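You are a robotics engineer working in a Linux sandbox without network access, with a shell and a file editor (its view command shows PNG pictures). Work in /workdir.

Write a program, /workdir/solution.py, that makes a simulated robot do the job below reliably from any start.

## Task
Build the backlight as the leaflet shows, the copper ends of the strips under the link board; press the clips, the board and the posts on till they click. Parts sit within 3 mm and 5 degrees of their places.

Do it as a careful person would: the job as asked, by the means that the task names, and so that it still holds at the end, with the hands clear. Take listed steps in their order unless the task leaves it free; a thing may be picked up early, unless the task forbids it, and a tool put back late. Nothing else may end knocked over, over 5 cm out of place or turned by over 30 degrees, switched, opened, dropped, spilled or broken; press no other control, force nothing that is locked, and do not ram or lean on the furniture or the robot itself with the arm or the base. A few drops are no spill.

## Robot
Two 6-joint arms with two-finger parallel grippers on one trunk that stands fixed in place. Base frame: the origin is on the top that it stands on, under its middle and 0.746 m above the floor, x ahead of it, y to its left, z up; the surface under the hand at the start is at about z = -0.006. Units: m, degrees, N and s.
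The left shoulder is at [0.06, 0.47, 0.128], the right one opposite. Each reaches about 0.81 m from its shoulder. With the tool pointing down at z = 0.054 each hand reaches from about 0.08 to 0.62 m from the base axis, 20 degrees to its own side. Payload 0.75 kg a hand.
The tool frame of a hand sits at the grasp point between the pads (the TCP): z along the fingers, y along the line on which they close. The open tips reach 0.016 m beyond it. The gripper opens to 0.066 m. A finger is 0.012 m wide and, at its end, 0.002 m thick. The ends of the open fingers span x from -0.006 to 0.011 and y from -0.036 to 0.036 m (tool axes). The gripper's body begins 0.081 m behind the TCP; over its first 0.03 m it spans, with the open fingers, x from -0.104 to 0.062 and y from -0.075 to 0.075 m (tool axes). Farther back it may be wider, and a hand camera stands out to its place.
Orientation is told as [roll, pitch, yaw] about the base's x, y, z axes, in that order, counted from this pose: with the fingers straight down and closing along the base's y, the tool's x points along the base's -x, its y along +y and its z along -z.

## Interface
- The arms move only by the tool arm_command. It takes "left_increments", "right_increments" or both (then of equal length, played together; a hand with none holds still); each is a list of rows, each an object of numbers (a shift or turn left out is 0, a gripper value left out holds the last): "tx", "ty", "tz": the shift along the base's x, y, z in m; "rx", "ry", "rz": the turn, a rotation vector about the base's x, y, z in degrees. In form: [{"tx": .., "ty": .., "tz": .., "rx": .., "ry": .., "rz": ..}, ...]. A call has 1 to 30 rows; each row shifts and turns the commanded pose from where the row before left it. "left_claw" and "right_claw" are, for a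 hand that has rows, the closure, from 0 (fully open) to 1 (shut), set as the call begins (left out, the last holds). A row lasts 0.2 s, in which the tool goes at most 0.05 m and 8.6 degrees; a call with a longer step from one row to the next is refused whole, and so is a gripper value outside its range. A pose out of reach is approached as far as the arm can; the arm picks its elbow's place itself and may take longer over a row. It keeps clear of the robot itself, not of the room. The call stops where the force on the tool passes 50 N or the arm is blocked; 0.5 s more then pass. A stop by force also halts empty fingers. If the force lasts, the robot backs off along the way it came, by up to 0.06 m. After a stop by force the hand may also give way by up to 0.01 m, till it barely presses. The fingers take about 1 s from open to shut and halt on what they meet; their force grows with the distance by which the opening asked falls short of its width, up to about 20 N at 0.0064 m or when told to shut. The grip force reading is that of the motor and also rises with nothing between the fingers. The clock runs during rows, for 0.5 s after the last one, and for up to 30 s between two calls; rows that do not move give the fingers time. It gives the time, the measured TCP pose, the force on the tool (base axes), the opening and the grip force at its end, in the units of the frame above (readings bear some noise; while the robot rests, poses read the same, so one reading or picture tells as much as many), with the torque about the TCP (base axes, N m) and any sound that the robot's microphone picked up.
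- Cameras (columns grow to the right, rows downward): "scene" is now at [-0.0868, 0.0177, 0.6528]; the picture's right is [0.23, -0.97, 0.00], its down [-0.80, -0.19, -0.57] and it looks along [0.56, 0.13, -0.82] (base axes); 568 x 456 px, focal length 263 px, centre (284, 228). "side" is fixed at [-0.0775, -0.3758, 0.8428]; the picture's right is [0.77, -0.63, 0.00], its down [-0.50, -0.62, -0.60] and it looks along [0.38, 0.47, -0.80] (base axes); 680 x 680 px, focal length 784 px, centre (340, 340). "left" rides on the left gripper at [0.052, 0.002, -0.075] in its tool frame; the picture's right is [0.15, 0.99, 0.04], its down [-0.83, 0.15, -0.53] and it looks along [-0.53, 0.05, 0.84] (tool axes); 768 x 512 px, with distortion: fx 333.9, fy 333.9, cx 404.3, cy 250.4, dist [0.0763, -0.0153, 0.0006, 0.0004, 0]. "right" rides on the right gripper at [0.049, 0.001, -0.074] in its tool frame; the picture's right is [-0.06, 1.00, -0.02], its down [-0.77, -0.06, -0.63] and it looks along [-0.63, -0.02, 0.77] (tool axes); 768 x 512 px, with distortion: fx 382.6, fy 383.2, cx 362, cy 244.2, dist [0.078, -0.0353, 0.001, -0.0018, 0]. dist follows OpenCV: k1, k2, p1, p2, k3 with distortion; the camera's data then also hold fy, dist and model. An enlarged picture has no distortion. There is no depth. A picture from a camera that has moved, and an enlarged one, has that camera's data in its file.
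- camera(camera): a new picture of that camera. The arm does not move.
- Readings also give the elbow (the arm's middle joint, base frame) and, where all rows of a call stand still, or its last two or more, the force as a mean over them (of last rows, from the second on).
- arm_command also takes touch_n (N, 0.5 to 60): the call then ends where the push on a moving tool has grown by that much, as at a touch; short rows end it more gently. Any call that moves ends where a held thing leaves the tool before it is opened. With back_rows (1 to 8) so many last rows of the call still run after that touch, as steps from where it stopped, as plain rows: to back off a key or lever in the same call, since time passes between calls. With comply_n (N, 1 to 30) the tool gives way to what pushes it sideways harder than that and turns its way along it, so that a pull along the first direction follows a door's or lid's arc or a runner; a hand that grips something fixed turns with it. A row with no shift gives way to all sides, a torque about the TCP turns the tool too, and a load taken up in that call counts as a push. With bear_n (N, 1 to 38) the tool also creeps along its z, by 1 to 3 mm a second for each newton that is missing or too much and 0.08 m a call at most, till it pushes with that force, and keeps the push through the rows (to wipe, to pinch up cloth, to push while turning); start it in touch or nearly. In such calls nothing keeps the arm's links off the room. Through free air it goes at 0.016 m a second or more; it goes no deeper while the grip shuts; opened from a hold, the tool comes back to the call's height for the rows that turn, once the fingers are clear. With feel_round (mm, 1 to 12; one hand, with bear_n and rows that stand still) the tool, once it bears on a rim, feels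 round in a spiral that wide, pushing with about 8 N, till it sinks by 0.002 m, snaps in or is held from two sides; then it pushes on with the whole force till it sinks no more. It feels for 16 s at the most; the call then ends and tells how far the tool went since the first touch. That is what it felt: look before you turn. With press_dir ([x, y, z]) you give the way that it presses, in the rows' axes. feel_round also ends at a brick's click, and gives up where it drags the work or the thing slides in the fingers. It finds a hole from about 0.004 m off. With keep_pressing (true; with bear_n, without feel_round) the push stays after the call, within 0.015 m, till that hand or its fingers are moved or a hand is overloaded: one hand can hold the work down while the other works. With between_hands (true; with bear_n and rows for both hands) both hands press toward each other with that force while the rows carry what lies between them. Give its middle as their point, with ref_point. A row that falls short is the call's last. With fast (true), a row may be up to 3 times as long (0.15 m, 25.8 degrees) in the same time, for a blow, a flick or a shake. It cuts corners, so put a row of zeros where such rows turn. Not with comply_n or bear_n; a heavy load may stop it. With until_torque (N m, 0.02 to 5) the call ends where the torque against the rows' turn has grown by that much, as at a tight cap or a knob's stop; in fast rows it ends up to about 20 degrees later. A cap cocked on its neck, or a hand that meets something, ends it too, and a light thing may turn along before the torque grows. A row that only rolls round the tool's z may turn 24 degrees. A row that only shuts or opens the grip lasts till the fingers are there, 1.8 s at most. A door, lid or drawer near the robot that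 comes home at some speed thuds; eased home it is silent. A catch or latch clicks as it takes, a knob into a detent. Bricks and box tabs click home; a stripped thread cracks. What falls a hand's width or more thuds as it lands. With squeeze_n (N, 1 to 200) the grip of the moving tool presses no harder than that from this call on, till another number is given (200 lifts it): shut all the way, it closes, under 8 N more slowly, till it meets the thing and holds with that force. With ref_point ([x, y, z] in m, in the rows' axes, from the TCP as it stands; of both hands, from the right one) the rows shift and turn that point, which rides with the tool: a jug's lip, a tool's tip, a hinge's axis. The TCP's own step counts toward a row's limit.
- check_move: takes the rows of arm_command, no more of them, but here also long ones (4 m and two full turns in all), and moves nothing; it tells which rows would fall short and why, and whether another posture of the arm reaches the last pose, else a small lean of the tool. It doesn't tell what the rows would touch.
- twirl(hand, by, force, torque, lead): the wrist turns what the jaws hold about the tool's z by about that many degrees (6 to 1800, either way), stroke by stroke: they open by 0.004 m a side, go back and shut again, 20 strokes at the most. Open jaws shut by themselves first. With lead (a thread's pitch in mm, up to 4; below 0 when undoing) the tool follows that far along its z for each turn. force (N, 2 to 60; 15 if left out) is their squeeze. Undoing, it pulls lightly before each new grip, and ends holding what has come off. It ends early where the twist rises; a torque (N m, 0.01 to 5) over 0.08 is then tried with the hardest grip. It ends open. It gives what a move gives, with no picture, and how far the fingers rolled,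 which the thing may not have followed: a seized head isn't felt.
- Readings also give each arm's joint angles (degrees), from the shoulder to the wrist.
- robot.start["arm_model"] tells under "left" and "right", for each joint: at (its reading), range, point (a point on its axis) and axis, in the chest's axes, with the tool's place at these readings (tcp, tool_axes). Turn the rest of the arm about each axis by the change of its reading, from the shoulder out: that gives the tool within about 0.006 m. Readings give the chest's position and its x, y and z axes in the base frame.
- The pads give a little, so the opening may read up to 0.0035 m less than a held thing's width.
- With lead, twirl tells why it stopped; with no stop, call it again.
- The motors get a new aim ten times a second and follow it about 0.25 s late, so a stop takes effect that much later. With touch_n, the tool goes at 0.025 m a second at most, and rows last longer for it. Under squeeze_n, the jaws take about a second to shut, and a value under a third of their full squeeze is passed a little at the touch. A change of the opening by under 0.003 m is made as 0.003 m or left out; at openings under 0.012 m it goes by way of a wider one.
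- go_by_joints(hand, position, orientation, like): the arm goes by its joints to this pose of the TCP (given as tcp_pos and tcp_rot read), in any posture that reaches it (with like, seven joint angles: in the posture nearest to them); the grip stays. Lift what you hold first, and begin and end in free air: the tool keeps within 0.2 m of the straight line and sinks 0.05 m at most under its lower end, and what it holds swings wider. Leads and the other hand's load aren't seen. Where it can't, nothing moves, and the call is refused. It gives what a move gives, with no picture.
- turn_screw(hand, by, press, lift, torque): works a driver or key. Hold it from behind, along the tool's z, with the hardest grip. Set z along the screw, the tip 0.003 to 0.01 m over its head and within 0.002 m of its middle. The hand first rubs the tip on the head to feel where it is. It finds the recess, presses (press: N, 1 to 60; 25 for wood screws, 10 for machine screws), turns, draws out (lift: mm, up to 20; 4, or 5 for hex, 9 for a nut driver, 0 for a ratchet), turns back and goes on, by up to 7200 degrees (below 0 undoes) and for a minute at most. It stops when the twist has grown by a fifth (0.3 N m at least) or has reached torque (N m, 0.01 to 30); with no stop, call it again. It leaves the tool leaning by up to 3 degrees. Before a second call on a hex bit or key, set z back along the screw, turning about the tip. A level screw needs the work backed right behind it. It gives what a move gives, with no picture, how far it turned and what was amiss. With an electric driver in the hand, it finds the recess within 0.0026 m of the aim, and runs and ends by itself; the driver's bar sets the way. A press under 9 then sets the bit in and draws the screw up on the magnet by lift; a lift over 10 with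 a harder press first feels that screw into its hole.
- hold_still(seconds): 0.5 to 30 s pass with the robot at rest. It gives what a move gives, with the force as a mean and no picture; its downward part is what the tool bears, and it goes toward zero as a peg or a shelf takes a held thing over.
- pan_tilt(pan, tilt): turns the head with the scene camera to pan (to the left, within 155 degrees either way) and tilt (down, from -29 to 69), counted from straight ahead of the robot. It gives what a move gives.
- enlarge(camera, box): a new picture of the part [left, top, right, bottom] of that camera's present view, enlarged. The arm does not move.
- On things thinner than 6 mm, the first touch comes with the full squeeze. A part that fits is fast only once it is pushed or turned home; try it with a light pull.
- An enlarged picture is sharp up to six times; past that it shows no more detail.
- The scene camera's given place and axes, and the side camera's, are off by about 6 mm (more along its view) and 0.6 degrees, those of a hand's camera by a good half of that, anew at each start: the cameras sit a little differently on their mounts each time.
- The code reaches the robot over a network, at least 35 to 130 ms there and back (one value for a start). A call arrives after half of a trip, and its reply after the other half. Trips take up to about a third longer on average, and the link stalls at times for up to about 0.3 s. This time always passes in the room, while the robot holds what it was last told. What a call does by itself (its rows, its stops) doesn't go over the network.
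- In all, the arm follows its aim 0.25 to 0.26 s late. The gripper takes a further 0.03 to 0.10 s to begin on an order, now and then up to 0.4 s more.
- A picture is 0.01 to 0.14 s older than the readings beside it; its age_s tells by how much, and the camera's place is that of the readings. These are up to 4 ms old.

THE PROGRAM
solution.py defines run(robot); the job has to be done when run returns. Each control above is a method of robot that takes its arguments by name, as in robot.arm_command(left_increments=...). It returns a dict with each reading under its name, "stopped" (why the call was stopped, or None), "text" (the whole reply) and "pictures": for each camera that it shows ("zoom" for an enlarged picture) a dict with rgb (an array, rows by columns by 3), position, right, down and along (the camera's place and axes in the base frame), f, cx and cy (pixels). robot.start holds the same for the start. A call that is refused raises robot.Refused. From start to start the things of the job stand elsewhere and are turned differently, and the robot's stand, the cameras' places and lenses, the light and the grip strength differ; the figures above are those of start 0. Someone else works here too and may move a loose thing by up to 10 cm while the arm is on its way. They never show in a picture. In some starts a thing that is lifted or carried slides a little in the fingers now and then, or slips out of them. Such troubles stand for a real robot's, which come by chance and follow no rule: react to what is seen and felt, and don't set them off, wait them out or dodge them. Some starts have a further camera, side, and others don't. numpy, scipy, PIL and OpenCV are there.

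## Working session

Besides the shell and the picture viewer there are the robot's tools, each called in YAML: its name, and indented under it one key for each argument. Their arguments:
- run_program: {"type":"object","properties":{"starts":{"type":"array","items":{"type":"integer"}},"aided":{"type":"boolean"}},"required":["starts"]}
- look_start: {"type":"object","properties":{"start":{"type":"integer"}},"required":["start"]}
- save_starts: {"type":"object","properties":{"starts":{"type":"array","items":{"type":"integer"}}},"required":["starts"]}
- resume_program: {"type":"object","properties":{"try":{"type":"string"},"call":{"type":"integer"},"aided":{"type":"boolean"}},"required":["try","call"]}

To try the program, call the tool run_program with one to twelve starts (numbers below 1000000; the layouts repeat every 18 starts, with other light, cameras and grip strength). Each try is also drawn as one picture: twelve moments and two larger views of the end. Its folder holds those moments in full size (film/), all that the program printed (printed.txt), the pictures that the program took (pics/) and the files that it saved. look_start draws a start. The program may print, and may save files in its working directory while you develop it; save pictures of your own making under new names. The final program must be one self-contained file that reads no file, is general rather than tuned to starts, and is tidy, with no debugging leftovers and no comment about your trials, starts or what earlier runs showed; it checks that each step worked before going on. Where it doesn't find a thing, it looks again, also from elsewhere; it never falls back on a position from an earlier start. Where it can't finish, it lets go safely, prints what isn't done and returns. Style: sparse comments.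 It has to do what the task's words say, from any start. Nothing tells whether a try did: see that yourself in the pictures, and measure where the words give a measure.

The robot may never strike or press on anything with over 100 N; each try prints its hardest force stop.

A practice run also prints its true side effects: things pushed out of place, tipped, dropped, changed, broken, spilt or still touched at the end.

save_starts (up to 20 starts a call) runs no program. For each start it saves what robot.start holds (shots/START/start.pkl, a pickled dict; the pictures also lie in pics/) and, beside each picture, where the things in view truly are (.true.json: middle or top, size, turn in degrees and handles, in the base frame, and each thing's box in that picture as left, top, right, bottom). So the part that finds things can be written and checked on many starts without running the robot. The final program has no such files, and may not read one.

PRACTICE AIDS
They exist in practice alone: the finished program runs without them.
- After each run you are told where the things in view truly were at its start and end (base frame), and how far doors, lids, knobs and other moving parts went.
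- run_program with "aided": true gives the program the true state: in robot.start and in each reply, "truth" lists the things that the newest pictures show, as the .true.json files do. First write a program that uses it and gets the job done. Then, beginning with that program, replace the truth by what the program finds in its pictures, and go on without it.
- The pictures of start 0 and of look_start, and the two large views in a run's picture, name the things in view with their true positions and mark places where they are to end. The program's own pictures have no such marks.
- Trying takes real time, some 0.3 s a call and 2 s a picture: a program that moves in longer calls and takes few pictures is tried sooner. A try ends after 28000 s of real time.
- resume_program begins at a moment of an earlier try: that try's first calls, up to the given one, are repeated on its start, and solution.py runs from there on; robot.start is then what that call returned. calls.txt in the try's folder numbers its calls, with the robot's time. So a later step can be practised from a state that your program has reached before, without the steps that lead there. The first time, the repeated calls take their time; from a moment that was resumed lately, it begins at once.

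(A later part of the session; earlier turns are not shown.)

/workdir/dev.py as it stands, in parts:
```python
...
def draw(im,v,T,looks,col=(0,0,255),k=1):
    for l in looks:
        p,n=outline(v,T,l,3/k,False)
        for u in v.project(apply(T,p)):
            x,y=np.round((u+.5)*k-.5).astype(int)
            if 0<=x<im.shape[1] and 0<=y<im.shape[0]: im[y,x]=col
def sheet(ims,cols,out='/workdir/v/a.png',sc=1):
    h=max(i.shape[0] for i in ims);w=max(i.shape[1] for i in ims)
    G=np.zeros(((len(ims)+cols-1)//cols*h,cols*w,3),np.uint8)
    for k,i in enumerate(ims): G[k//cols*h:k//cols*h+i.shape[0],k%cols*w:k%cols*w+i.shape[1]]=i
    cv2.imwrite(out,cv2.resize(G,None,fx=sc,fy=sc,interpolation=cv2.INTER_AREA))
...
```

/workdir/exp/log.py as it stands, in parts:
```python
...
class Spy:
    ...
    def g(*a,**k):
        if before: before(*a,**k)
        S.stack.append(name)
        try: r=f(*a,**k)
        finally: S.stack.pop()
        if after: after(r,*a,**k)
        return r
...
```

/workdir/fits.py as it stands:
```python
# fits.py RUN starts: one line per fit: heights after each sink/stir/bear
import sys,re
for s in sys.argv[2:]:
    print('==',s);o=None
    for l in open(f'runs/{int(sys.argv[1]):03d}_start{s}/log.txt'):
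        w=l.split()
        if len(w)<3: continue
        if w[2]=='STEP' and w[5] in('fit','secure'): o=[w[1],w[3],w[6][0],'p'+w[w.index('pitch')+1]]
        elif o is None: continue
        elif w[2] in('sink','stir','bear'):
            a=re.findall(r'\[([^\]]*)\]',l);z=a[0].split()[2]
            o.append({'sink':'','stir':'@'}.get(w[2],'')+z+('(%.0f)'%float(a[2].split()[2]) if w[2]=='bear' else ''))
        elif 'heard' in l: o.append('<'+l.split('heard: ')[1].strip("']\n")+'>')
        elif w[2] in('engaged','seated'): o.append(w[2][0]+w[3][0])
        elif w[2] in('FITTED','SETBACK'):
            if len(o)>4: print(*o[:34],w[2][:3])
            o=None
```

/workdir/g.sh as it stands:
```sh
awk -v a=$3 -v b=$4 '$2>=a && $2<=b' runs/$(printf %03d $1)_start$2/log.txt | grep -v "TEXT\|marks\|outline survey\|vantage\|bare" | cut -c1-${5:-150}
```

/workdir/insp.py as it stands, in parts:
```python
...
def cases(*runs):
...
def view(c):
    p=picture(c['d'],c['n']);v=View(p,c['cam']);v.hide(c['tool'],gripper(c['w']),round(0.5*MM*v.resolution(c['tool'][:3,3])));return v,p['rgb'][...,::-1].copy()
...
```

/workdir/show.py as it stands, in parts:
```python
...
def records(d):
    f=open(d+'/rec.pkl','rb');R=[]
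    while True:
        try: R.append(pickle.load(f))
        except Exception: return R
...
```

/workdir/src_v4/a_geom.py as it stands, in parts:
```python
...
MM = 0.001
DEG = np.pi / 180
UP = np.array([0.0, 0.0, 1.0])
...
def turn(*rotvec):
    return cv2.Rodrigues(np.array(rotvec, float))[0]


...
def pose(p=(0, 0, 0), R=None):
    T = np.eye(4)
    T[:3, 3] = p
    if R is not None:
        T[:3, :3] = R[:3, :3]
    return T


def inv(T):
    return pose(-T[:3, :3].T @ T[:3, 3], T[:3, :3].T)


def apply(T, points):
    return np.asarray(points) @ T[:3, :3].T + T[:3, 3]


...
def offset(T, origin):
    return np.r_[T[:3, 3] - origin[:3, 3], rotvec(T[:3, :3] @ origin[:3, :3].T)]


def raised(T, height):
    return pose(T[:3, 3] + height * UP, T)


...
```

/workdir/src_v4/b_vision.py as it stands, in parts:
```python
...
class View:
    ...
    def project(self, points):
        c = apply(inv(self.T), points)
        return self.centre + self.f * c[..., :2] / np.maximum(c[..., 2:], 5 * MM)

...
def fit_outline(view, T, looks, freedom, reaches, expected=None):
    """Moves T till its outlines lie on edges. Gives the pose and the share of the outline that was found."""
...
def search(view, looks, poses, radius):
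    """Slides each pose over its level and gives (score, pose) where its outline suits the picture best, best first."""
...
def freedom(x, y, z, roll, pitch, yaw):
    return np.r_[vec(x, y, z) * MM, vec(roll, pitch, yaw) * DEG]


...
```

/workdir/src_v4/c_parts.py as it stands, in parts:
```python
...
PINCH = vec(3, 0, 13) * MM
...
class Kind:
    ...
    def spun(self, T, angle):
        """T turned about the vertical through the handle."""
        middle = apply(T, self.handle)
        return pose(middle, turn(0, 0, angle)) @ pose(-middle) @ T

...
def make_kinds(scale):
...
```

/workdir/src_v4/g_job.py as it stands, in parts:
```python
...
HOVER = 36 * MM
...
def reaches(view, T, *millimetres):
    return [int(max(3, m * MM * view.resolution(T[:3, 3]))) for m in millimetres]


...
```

View /workdir/v/a.png

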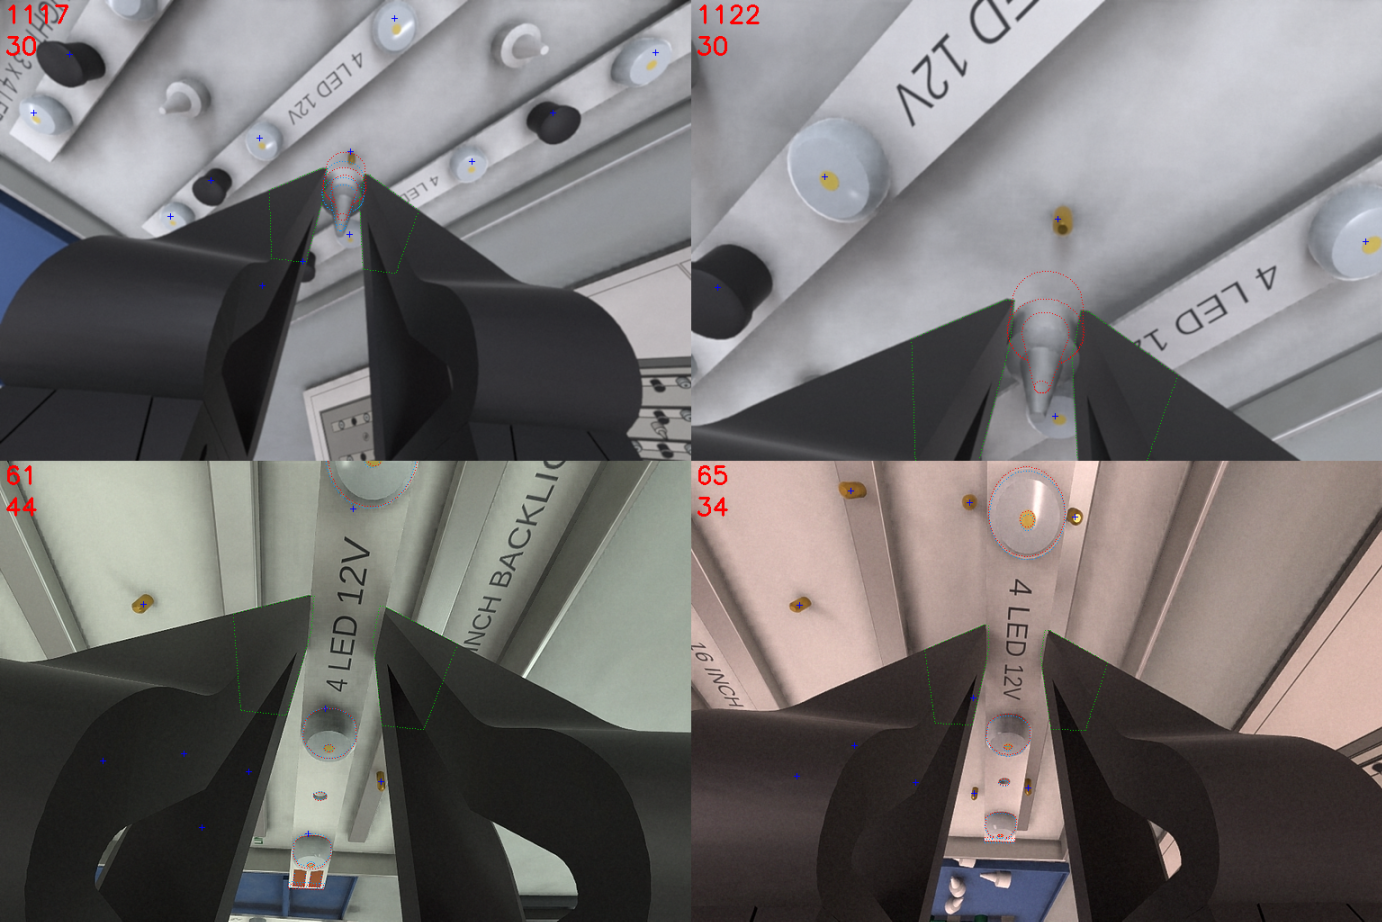

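```bash
cd /workdir && cat > hold.py <<'EOF'
# logged measure_hold views
from insp import *
def holds(kind,*runs):
    out=[]
    for run in runs:
        for d in sorted(glob.glob(f'/workdir/runs/{run:03d}_start*')):
            first=None
            for r in records(d):
                if r['what']!='look': continue
                if 'inspect' in r['where']: first=None
                if r['kind']==kind and r['where'][-1] in('approach','aim'):
                    first=r['held'] if first is None else first
                    out.append(dict(r,d=d,name='%d/%s/%d'%(run,d.split('start')[1],r['n']),first=first))
    return out
EOF
cat > /tmp/q.py <<'EOF'
from hold import *
c=[c for c in holds('post',13) if c['name']=='13/30/1122'][0]
v,im=view(c);k=make_kinds(c['scale'])[3];pads=pose(R=turn(np.pi/2,0,0));v.T=pads@inv(c['tool'])@c['cam'];E=pads@c['held'];ims=[]
S=search(v,k.looks,[k.spun(E,a) for a in np.arange(-7,8)*7*DEG],6*MM)
for sc,T in S[:5]+[(0,pads@c['first'])]:
    T2,sh=fit_outline(v,T,k.looks,freedom(2,.7,.3,.5,.5,20),reaches(v,T,1.5,1,.7,.5),E)
    H=pose(k.handle);print('%.2f %.2f'%(sc,sh),offset(T@H,E@H)/freedom(1,1,1,1,1,1),offset(T2@H,E@H)/freedom(1,1,1,1,1,1))
    x=cv2.resize(im,None,fx=2,fy=2);draw(x,v,T2,k.looks,k=2);ims.append(x[560:980,660:900])
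ims.append(cv2.resize(im,None,fx=2,fy=2)[560:980,660:900])
sheet(ims,7)
EOF
python3 -c "exec(open('/tmp/q.py').read())"
```

```text
0.32 0.43 [  0.0  -1.0   0.0   0.0   0.0  14.0] [  2.2  -0.8  -0.1   0.1   0.0  25.4]
0.31 0.43 [  5.0  -3.0   0.0   0.0   0.0  49.0] [  5.9  -2.6   0.3   0.3   0.3  45.4]
0.30 0.34 [  6.0   0.0   0.0   0.0   0.0  42.0] [  3.7  -1.9   0.0   0.5   0.3  34.9]
0.29 0.45 [  5.0   2.0   0.0   0.0   0.0  28.0] [  3.0  -2.1   0.0   0.4   0.3  42.7]
0.29 0.46 [  5.0  -0.0   0.0   0.0   0.0  35.0] [  3.0  -2.1   0.0   0.2   0.2  42.6]
0.00 0.48 [ -3.2   0.3  -0.0   0.0   0.0   0.7] [ -3.7   0.6  -0.4  -0.1  -0.0  -0.1]
```

View /workdir/v/a.png

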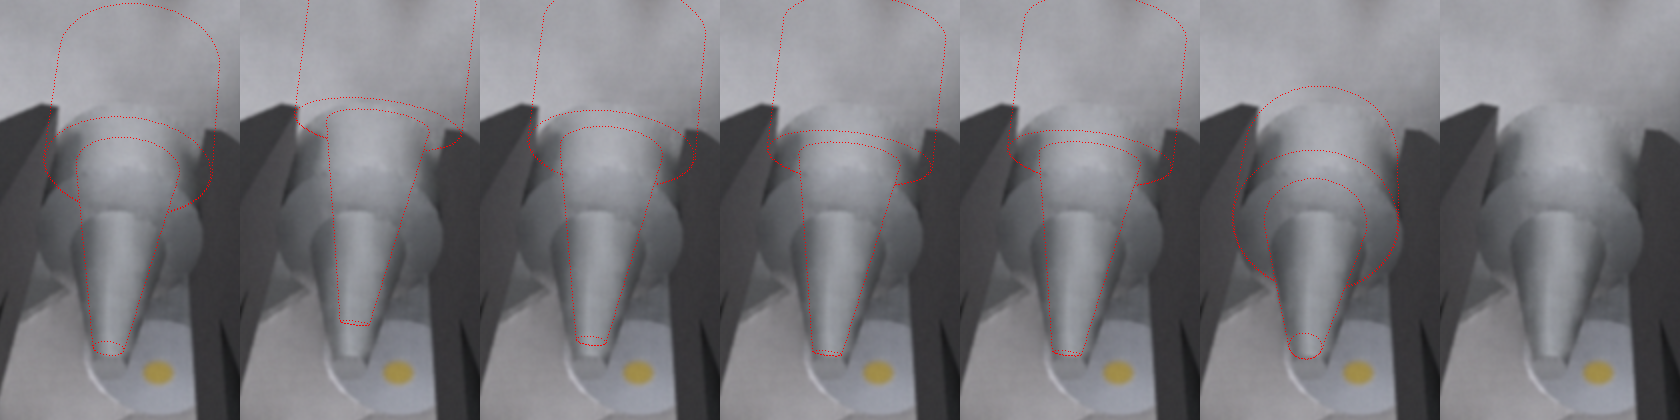

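```bash
cd /workdir && cat > /tmp/q.py <<'EOF'
import glob,re,numpy as np
np.set_printoptions(precision=1,suppress=True,linewidth=200)
for kind in('clip','strip','board','post'):
    A=[[],[]];big=[]
    for d in sorted(glob.glob('runs/01[23]_start*')):
        i=0;k=None
        for l in open(d+'/log.txt'):
            w=l.split()
            if len(w)<3: continue
            if w[2]=='STEP': k=w[3]
            if w[2]=='took': i=0
            if w[2]=='hold' and k==kind:
                x=[float(v) for g in re.findall(r'\[([^\]]*)\]',l) for v in g.split()];A[min(i,1)].append(x)
                if np.hypot(x[0],x[2])>2 or abs(x[4])>5: big.append('%s/%s#%d(%.1f %.1f %.0f %s)'%(d.split('start')[1],w[1],i,x[0],x[2],x[4],w[-1]))
                i+=1
    print(kind,*[(len(a),np.mean(a,0),np.percentile(np.abs(a),90,0)) for a in A],sep='\n  ');print('  ',*big)
EOF
python3 /tmp/q.py
```

```text
clip
  (139, array([-0.2,  0. , -0. ,  0. ,  0. ,  0. ]), array([1.2, 0.1, 0.2, 0. , 1. , 0. ]))
  (156, array([-0. , -0. , -0. , -0. ,  0.2,  0. ]), array([0.1, 0.1, 0.2, 0.2, 0.9, 0. ]))
   18/215#2(-3.4 -0.5 2 1.00) 18/217#3(1.1 -2.2 4 0.98) 18/475#0(-2.1 -0.6 3 1.00) 29/362#0(1.2 1.6 16 0.98) 31/302#0(-2.0 -0.4 1 1.00)
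strip
  (72, array([-0.1,  0. ,  0.1,  0.1, -0.1, -0. ]), array([0.6, 0.2, 0.4, 0.8, 0.5, 0.3]))
  (80, array([ 0. ,  0. ,  0. , -0.1,  0. ,  0. ]), array([0.1, 0.2, 0.3, 0.6, 0.1, 0.1]))
   37/121#0(-0.3 2.1 0 0.88)
board
  (22, array([-0.2,  0. , -0.3,  0.4,  0.1, -0. ]), array([1. , 0.1, 1.2, 1. , 0.5, 0.2]))
  (22, array([ 0.1,  0. , -0.2, -0. , -0.2, -0. ]), array([0.2, 0. , 0.4, 0.1, 0.5, 0.1]))
   19/449#0(0.9 -2.5 -0 0.96) 44/470#0(-0.1 2.8 -0 0.97)
post
  (93, array([ 0. ,  0. , -0. ,  0. ,  0.4,  0. ]), array([0.8, 0.2, 0.2, 0.4, 1.1, 0. ]))
  (93, array([ 0.1, -0. , -0.1,  0. ,  0.1,  0. ]), array([0.2, 0.1, 0.2, 0.4, 0.5, 0. ]))
   30/1117#0(3.2 0.3 -1 0.60)
```

```bash
cd /workdir && python3 fits.py 13 30 33 | grep "post - " | cut -c1-200; for x in "33 789 798" "46 566 575" "41 672 692" "41 728 740" "32 82 95"; do echo == $x; sh g.sh 13 $x 120 | grep -v "search\|outline"; done
```

```text
847 post - p0 sT 3.8 3.8 3.7(11) 3.5(13) 3.5(16) 3.4(20) <snap> 2.4(26) 2.8(2) FIT
901 post - p0 sT 5.7 5.7 5.7(5) 5.6(10) 5.4(14) 4.7(18) 4.6(23) 4.5(27) 4.4(29) @4.3 4.2(38) @4.0 5.8(0) SET
936 post - p0 sT 4.3 4.3 4.3(5) 4.2(10) 4.2(14) 4.1(18) 4.0(23) <snap> 2.6(26) 2.9(0) FIT
991 post - p0 sT 5.0 5.0 5.0(8) 5.0(12) 4.9(16) 4.8(19) 4.7(23) <snap> 3.7(27) 3.9(3) FIT
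1055 post - p0 sT 4.1 4.1 4.1(11) 4.1(10) 4.0(16) 3.9(20) 3.8(25) <snap> 2.8(30) 3.1(-0) FIT
1142 post - p0 sF SET
480 post - p0 sT 4.0 4.2 4.2(4) 4.0(12) 3.8(15) 3.7(20) 2.4(23) <snap> 1.1(25) 1.8(3) FIT
549 post - p0 sF SET
628 post - p0 sT 3.5 3.5(5) 3.4(10) 3.3(14) 2.9(18) 2.6(22) 2.3(25) <snap> 1.0(29) 1.8(-0) FIT
679 post - p0 sT 4.1 3.9(10) 3.6(13) 3.5(16) 2.4(19) 1.5(24) 3.0(1) SET
702 post - p0 sT 4.7 4.6 4.5(9) 4.5(12) 4.3(15) 3.4(20) <snap> 1.7(22) 2.2(2) FIT
760 post - p0 sT 4.3 4.3(9) 4.1(14) 4.0(17) 2.7(21) <snap> 1.2(27) 1.7(2) FIT
840 post - p0 sT 5.3 5.2(10) 5.2(13) 5.0(16) 4.4(20) 2.3(22) 3.1(1) SET
864 post - p0 sT 4.3 4.3(8) 4.3(10) 4.1(15) 3.8(18) 3.0(20) <snap> 1.7(23) 2.3(-0) FIT
== 33 789 798
1323 790    settled 3 [0.3 0.2 0.8][-2.7 -0.9 -0.0]
1324 791    settled 1 [0.5 0.7 4.0][-2.5 -0.5 0.3]
1328 794    settled 3 [0.0 -0.1 0.1][-0.5 0.2 -0.1]
1329 795    settled 1 [0.0 -0.1 3.5][-0.5 0.3 0.0]
1339 798 SETBACK the fingers did not get the post ['add', 'take']
== 46 566 575
1047 566    settled 3 [-0.4 -0.5 -0.7][2.5 1.1 -0.0]
1048 567    settled 1 [0.5 -0.3 4.8][2.7 0.8 -0.1]
1053 570    settled 3 [0.4 0.1 0.0][0.1 -0.5 0.1]
1055 572    settled 2 [1.0 0.4 3.8][-0.3 -0.2 -0.2]
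1059 575 SETBACK the fingers did not get the post ['add', 'take']
== 41 672 692
1135 672    bear 8 [0.8 -0.3 5.1][-0.1 0.2 0.0] F [0.3 0.0 11.3] w5.5
1137 673    bear 13 [0.8 -0.4 5.0][-0.1 0.2 -0.1] F [1.9 3.1 15.7] w5.5
1138 674    bear 18 [0.7 -0.5 4.9][0.0 0.3 -0.1] F [-0.5 0.3 19.3] w5.5
1139 675    bear 23 [0.8 -0.4 3.8][0.2 0.3 -0.2] F [-0.8 -2.3 22.0] w5.5
1141 676    bear 0 [0.9 -0.4 4.0][0.2 0.3 -0.3] F [1.8 2.5 3.2] w5.5
1143 678 FITTED secure
1143 678 STEP post 1 take right [196.0 -147.4] pitch -22 q [72.0 14.0 122.0 -21.0 25.0 45.0] 
1154 682    settled 0 [0.3 -0.4 -1.1][-0.1 0.1 -0.2]
1156 683    settled 1 [0.6 3.7 7.8][1.0 -0.7 0.0]
1158 685    settled 2 [0.6 0.5 0.1][0.1 -0.5 -0.0]
1160 686    settled 1 [-0.2 2.2 6.2][0.2 -0.6 0.2]
1164 689    settled 3 [-1.0 2.1 1.2][0.3 -0.4 0.4]
1164 689    settled 0 [-1.0 2.1 8.9][0.3 -0.4 0.4]
1165 690    settled 1 [0.1 0.4 0.5][-0.1 -0.2 0.4]
1166 691    settled 1 [-2.3 5.4 6.4][0.4 0.1 0.6]
1168 692 SETBACK the fingers cannot get at the post ['add', 'take']
== 41 728 740
1235 728    settled 1 [1.5 5.2 7.8][1.4 -0.7 0.2]
1239 731    settled 3 [-0.5 1.4 0.8][0.4 -0.5 0.4]
1239 731    settled 0 [-0.5 1.4 10.2][0.4 -0.5 0.4]
1243 734    settled 3 [0.9 -0.4 0.4][-0.4 -0.5 0.3]
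1244 735    settled 1 [-3.3 6.5 6.3][0.2 -0.2 0.5]
1246 736    settled 1 [-0.5 -0.2 -0.2][0.2 0.2 -0.4]
1247 737    settled 1 [0.8 0.7 1.9][-0.1 -0.1 -0.1]
1251 740 SETBACK the fingers did not get the post ['add', 'take']
== 32 82 95
 142  85    settled 0 [0.2 -0.4 0.7][-0.2 0.2 -0.2]
 143  86    settled 1 [1.2 -0.3 6.6][0.0 0.4 -0.1]
 146  88    settled 2 [-0.4 -0.0 0.2][1.2 0.7 -0.1]
 147  89    settled 1 [1.3 -0.7 6.7][1.2 0.4 0.0]
 149  90    settled 1 [0.6 -0.7 0.3][0.2 -0.2 0.1]
 150  91    settled 1 [1.6 -0.6 6.6][0.2 -0.5 0.1]
 153  93    settled 2 [0.5 -0.6 0.1][-0.2 -0.5 -0.0]
 155  94    settled 1 [0.9 -0.5 6.4][-0.2 -0.4 0.1]
 156  95 SETBACK the fingers cannot get at the strip ['add', 'take']
```

```bash
cd /workdir && cat > /tmp/q.py <<'EOF'
from insp import *
C=cases(13);ims=[]
for s,n in((33,798),(46,575),(41,692),(41,715),(41,740),(32,95),(44,688),(33,580),(33,503),(35,566),(37,295),(44,336)):
    c=[c for c in C if c['d'].endswith('start%d'%s) and c['n']<=n][-1];v,im=view(c);cv2.putText(im,c['name']+c['kind'],(5,45),0,1.5,(0,0,255),3)
    cv2.drawMarker(im,tuple(v.project(apply(c['tool'],PINCH+(HOVER-.008)*UP)).astype(int)),(0,255,0),0,30,2);ims.append(im)
sheet(ims,4,sc=.45)
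EOF
python3 -c "exec(open('/tmp/q.py').read())"; for x in "33 783 786" "46 558 561" "32 78 81" "44 668 688"; do sh g.sh 13 $x 120 | grep "STEP\|settled"; done
```

```text
1314 784    settled 0 [-1.2 -0.1 -0.5][0.2 0.0 -0.0]
1316 785    settled 1 [0.6 1.0 3.3][0.2 -0.2 0.0]
1317 786    settled 1 [-0.7 0.4 0.2][-1.4 -0.2 0.2]
1037 559    settled 0 [-0.4 -1.1 -0.7][-0.1 0.1 -0.1]
1040 561    settled 2 [-0.7 0.1 4.1][0.6 0.6 -0.2]
 129  79 STEP strip 0 take left [368.0 406.2] pitch 0 q [-11.0 17.0 118.0 -1.0 42.0 -9.0] 
1243 669 STEP post 1 take right [450.7 -145.6] pitch 22 q [36.0 40.0 83.0 13.0 36.0 145.0] 
1262 674    settled 0 [1.3 0.3 -0.8][-0.0 -0.1 -0.0]
1263 675    settled 1 [3.6 2.7 8.8][1.5 -1.1 0.3]
1267 678    settled 3 [0.8 0.9 0.3][-0.0 0.5 -0.2]
1269 679    settled 1 [2.3 0.7 8.8][-0.1 -0.2 0.2]
1273 682    settled 3 [-0.8 -0.2 -1.1][0.1 -0.2 0.1]
1274 683    settled 1 [2.8 3.1 9.2][1.1 -1.3 -0.1]
1279 686    settled 3 [1.0 -0.2 -0.8][-0.4 -0.0 0.1]
1280 687    settled 1 [1.4 0.7 9.6][-0.1 -0.0 -0.1]
```

View /workdir/v/a.png

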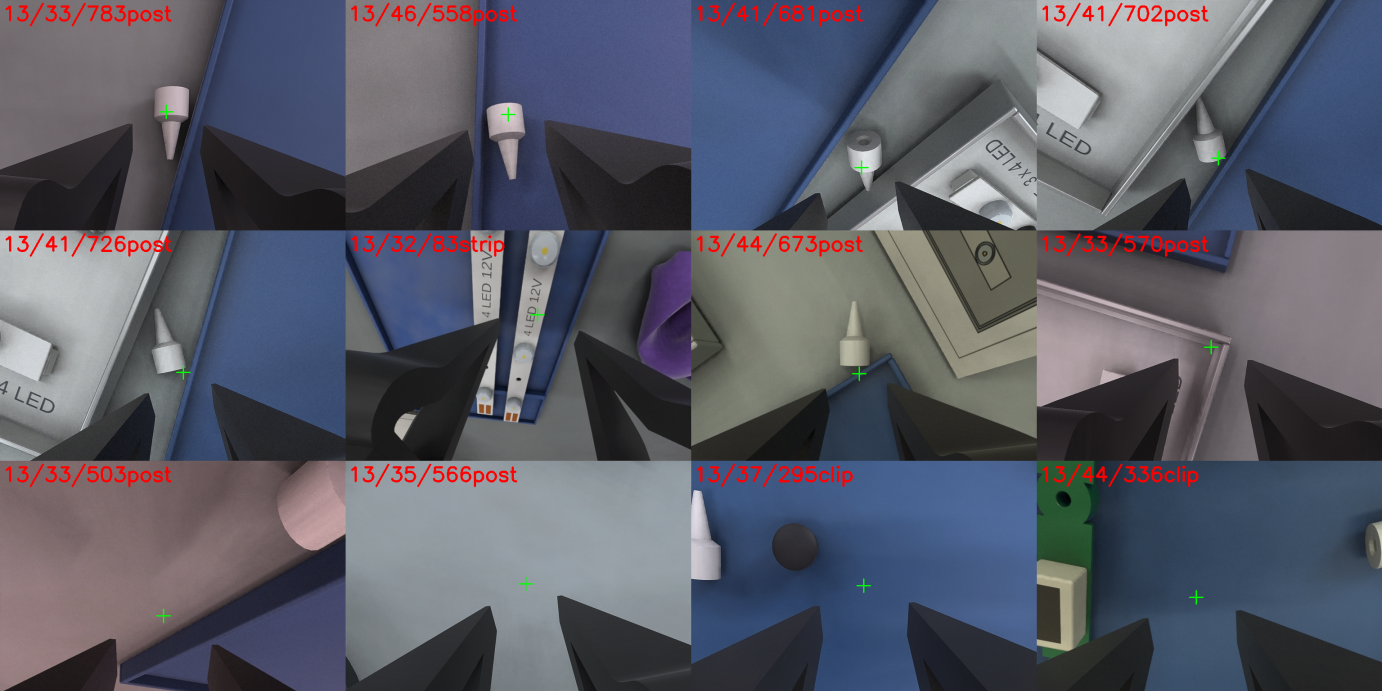

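```bash
cd /workdir && sh g.sh 13 32 83 83; sh g.sh 13 33 570 570 | cut -c1-60; grep -h -B1 "outline inspect strip" runs/013*/log.txt | grep search | awk '{printf "%s(%s %s) ",$5,$6,$7}'; echo; sh g.sh 13 30 645 676 | grep "STEP\|SURVEY\|SETB"
```

```text
 138  83    search strip 0.46 [7.0 -6.0 0.0][0.0 0.0 0.0]
 138  83    outline inspect strip 0.62 [6.5 -0.7 -2.2][1.7 -3.0 0.1]
 138  83    outline inspect strip 0.63 [2.9 -0.3 -1.6][-1.0 -3.2 -0.2]
 138  83    outline inspect strip 0.62 [6.4 0.1 -2.1][-0.6 -3.1 1.0]
 138  83    outline inspect strip 0.62 [5.6 -0.2 -1.3][-0.9 -3.2 -1.2]
 975 570    search post 0.46 [-6.9 2.8 0.0][0.0 0.0 -7.0]
 975 570    outline inspect post 0.35 [0.4 -1.8 0.7][1.7 0.9
 975 570    outline inspect post 0.29 [1.6 -1.1 0.8][1.2 0.1
 975 570    outline inspect post 0.24 [0.3 0.3 -0.2][-0.8 -1
 975 570    search post 0.50 [-3.9 -1.3 0.0][0.0 0.0 -75.0]
 975 570    outline inspect post 0.54 [-0.3 0.4 -0.3][-0.5 0
 975 570    outline inspect post 0.26 [0.4 -1.9 0.3][1.7 0.3
 975 570    outline inspect post 0.33 [0.6 0.6 0.5][0.5 0.3 
 975 570    outline inspect post 0.31 [-0.9 -0.7 -0.7][-0.0 
0.44([-3.0 -1.0) 0.50([-3.0 -1.0) 0.75([-5.0 2.0) 0.67([-1.0 3.0) 0.67([-1.0 3.0) 0.78([-1.0 2.0) 0.78([1.0 1.0) 0.46([7.0 -6.0) 0.76([2.0 2.0) 0.78([1.0 3.0) 0.69([-8.0 -1.0) 0.71([-7.0 0.0) 0.70([-9.0 -2.0) 0.24([1.0 -1.2) 0.76([-2.0 -1.0) 0.74([-2.0 -1.0) 0.66([-3.0 -1.0) 0.74([-5.0 -1.0) 0.68([-3.0 -1.0) 0.57([-1.0 0.0) 0.79([-1.0 1.0) 0.80([-2.0 0.0) 0.81([-4.0 1.0) 0.83([-5.0 0.0) 0.83([-5.0 0.0) 0.55([-4.0 -1.0) 0.68([-8.0 0.0) 0.69([-8.0 -1.0) 0.38([7.0 -9.0) 0.78([1.0 1.0) 0.59([3.0 2.0) 0.71([-1.0 0.0) 0.76([-1.0 -1.0) 0.75([-1.0 0.0) 0.75([-5.0 1.0) 0.78([-3.0 1.0) 0.75([-5.0 1.0) 
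1047 652 SETBACK no hand can bring a clip to its seat ['add', 'choose']
1050 658 SURVEY scale 0.968 [341.2 23.5] b0(472,-296)72 p1(391,-217)83 p1(335,-347)83 p0(422,-270)81 p1(509,-172)76 p1(411,-392)68 c1(197,549)51
1050 658 SETBACK no hand can bring a clip to its seat ['add', 'choose']
1050 663 SURVEY scale 0.968 [341.4 23.5] b0(472,-296)72 p1(392,-217)83 p1(335,-347)83 p0(422,-270)81 p1(508,-173)76 p1(411,-392)68 c1(198,548)51
1050 663 SETBACK no hand can bring a clip to its seat ['add', 'choose']
1050 668 SURVEY scale 0.968 [341.2 23.5] b0(472,-296)72 p1(391,-217)83 p1(335,-347)83 p0(422,-270)81 p1(509,-172)76 p1(410,-392)68 c1(198,548)51
1050 668 SETBACK no hand can bring a clip to its seat ['add', 'choose']
1050 673 SURVEY scale 0.968 [341.3 23.5] b0(472,-296)72 p1(392,-217)83 p1(335,-347)83 p0(422,-270)81 p1(509,-172)76 p1(411,-392)68 c1(310,95)70
1050 673 STEP clip 1 take left [312.4 92.6] pitch 0 q [-56.0 39.0 80.0 -2.0 60.0 6.0] 
```

```bash
cd /workdir && cat > /tmp/q.py <<'EOF'
from insp import *
C=cases(13)
for nm in('13/32/83','13/43/55','13/30/55'):
    c=[c for c in C if c['name']==nm][0];v,im=view(c);k=make_kinds(c['scale'])[0]
    T0=[r for r in records(c['d']) if r['n']==c['n'] and r['what']=='outline'][0]['T0']
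    for dz in(-8,-4,0,4,8,12):
        sc,T=search(v,k.looks,[raised(k.spun(T0,a*DEG),dz*MM) for a in(-1,0,1)],22*MM)[0]
        T2,sh=fit_outline(v,T,k.looks,freedom(3,3,1,2,2,5),reaches(v,T,2.5,1.5,1,.6,.6))
        print(nm,dz,'%.2f %.2f'%(sc,sh),offset(T2,T0)/freedom(1,1,1,1,1,1))
EOF
python3 -c "exec(open('/tmp/q.py').read())"; grep "SURVEY" runs/013_start32/log.txt | head -2 | cut -c1-100
```

```text
13/32/83 -8 0.54 0.51 [ 12.5 -20.9  -9.6  -0.9   0.1  -0.2]
13/32/83 -4 0.50 0.52 [  4.0 -20.6  -5.2   1.1   5.4  -0.3]
13/32/83 0 0.48 0.62 [ -4.9   1.7   0.6   1.1  -3.5  -1.0]
13/32/83 4 0.59 0.86 [-11.9   0.1   9.8  -0.6  -1.1  -0.4]
13/32/83 8 0.66 0.99 [-14.7  -0.1  13.1   0.5  -0.4  -0.3]
13/32/83 12 0.72 1.00 [-14.9  -0.2  13.9   0.2  -0.1  -0.3]
13/43/55 -8 0.34 0.57 [ -6.0 -21.5  -7.0  -1.9  -4.7   0.9]
13/43/55 -4 0.42 0.61 [ -2.8 -21.4  -2.6  -1.9  -2.3   0.6]
13/43/55 0 0.45 0.75 [  1.1 -21.1   4.1  -2.8   1.3   0.2]
13/43/55 4 0.48 0.77 [  3.4 -21.1   6.0  -2.0   2.0  -0.0]
13/43/55 8 0.50 1.00 [-11.2   2.5  11.9  -0.2  -0.3   0.2]
13/43/55 12 0.55 1.00 [-11.5   2.6  12.8   0.3   0.0   0.2]
  82  53 SURVEY scale 1.081 [297.5 85.3] s0(348,312)86 b0(321,-284)83 s0(351,372)73 s0(365,406)73 p1
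 159 101 SURVEY scale 1.081 [297.5 85.3] s0(344,365)87 s0(356,405)85 b0(321,-284)83 p1(319,-152)86 pTraceback (most recent call last):
  File "<string>", line 1, in <module>
    exec(open('/tmp/q.py').read())
    ~~~~^^^^^^^^^^^^^^^^^^^^^^^^^^
  File "<string>", line 4, in <module>
IndexError: list index out of range
```

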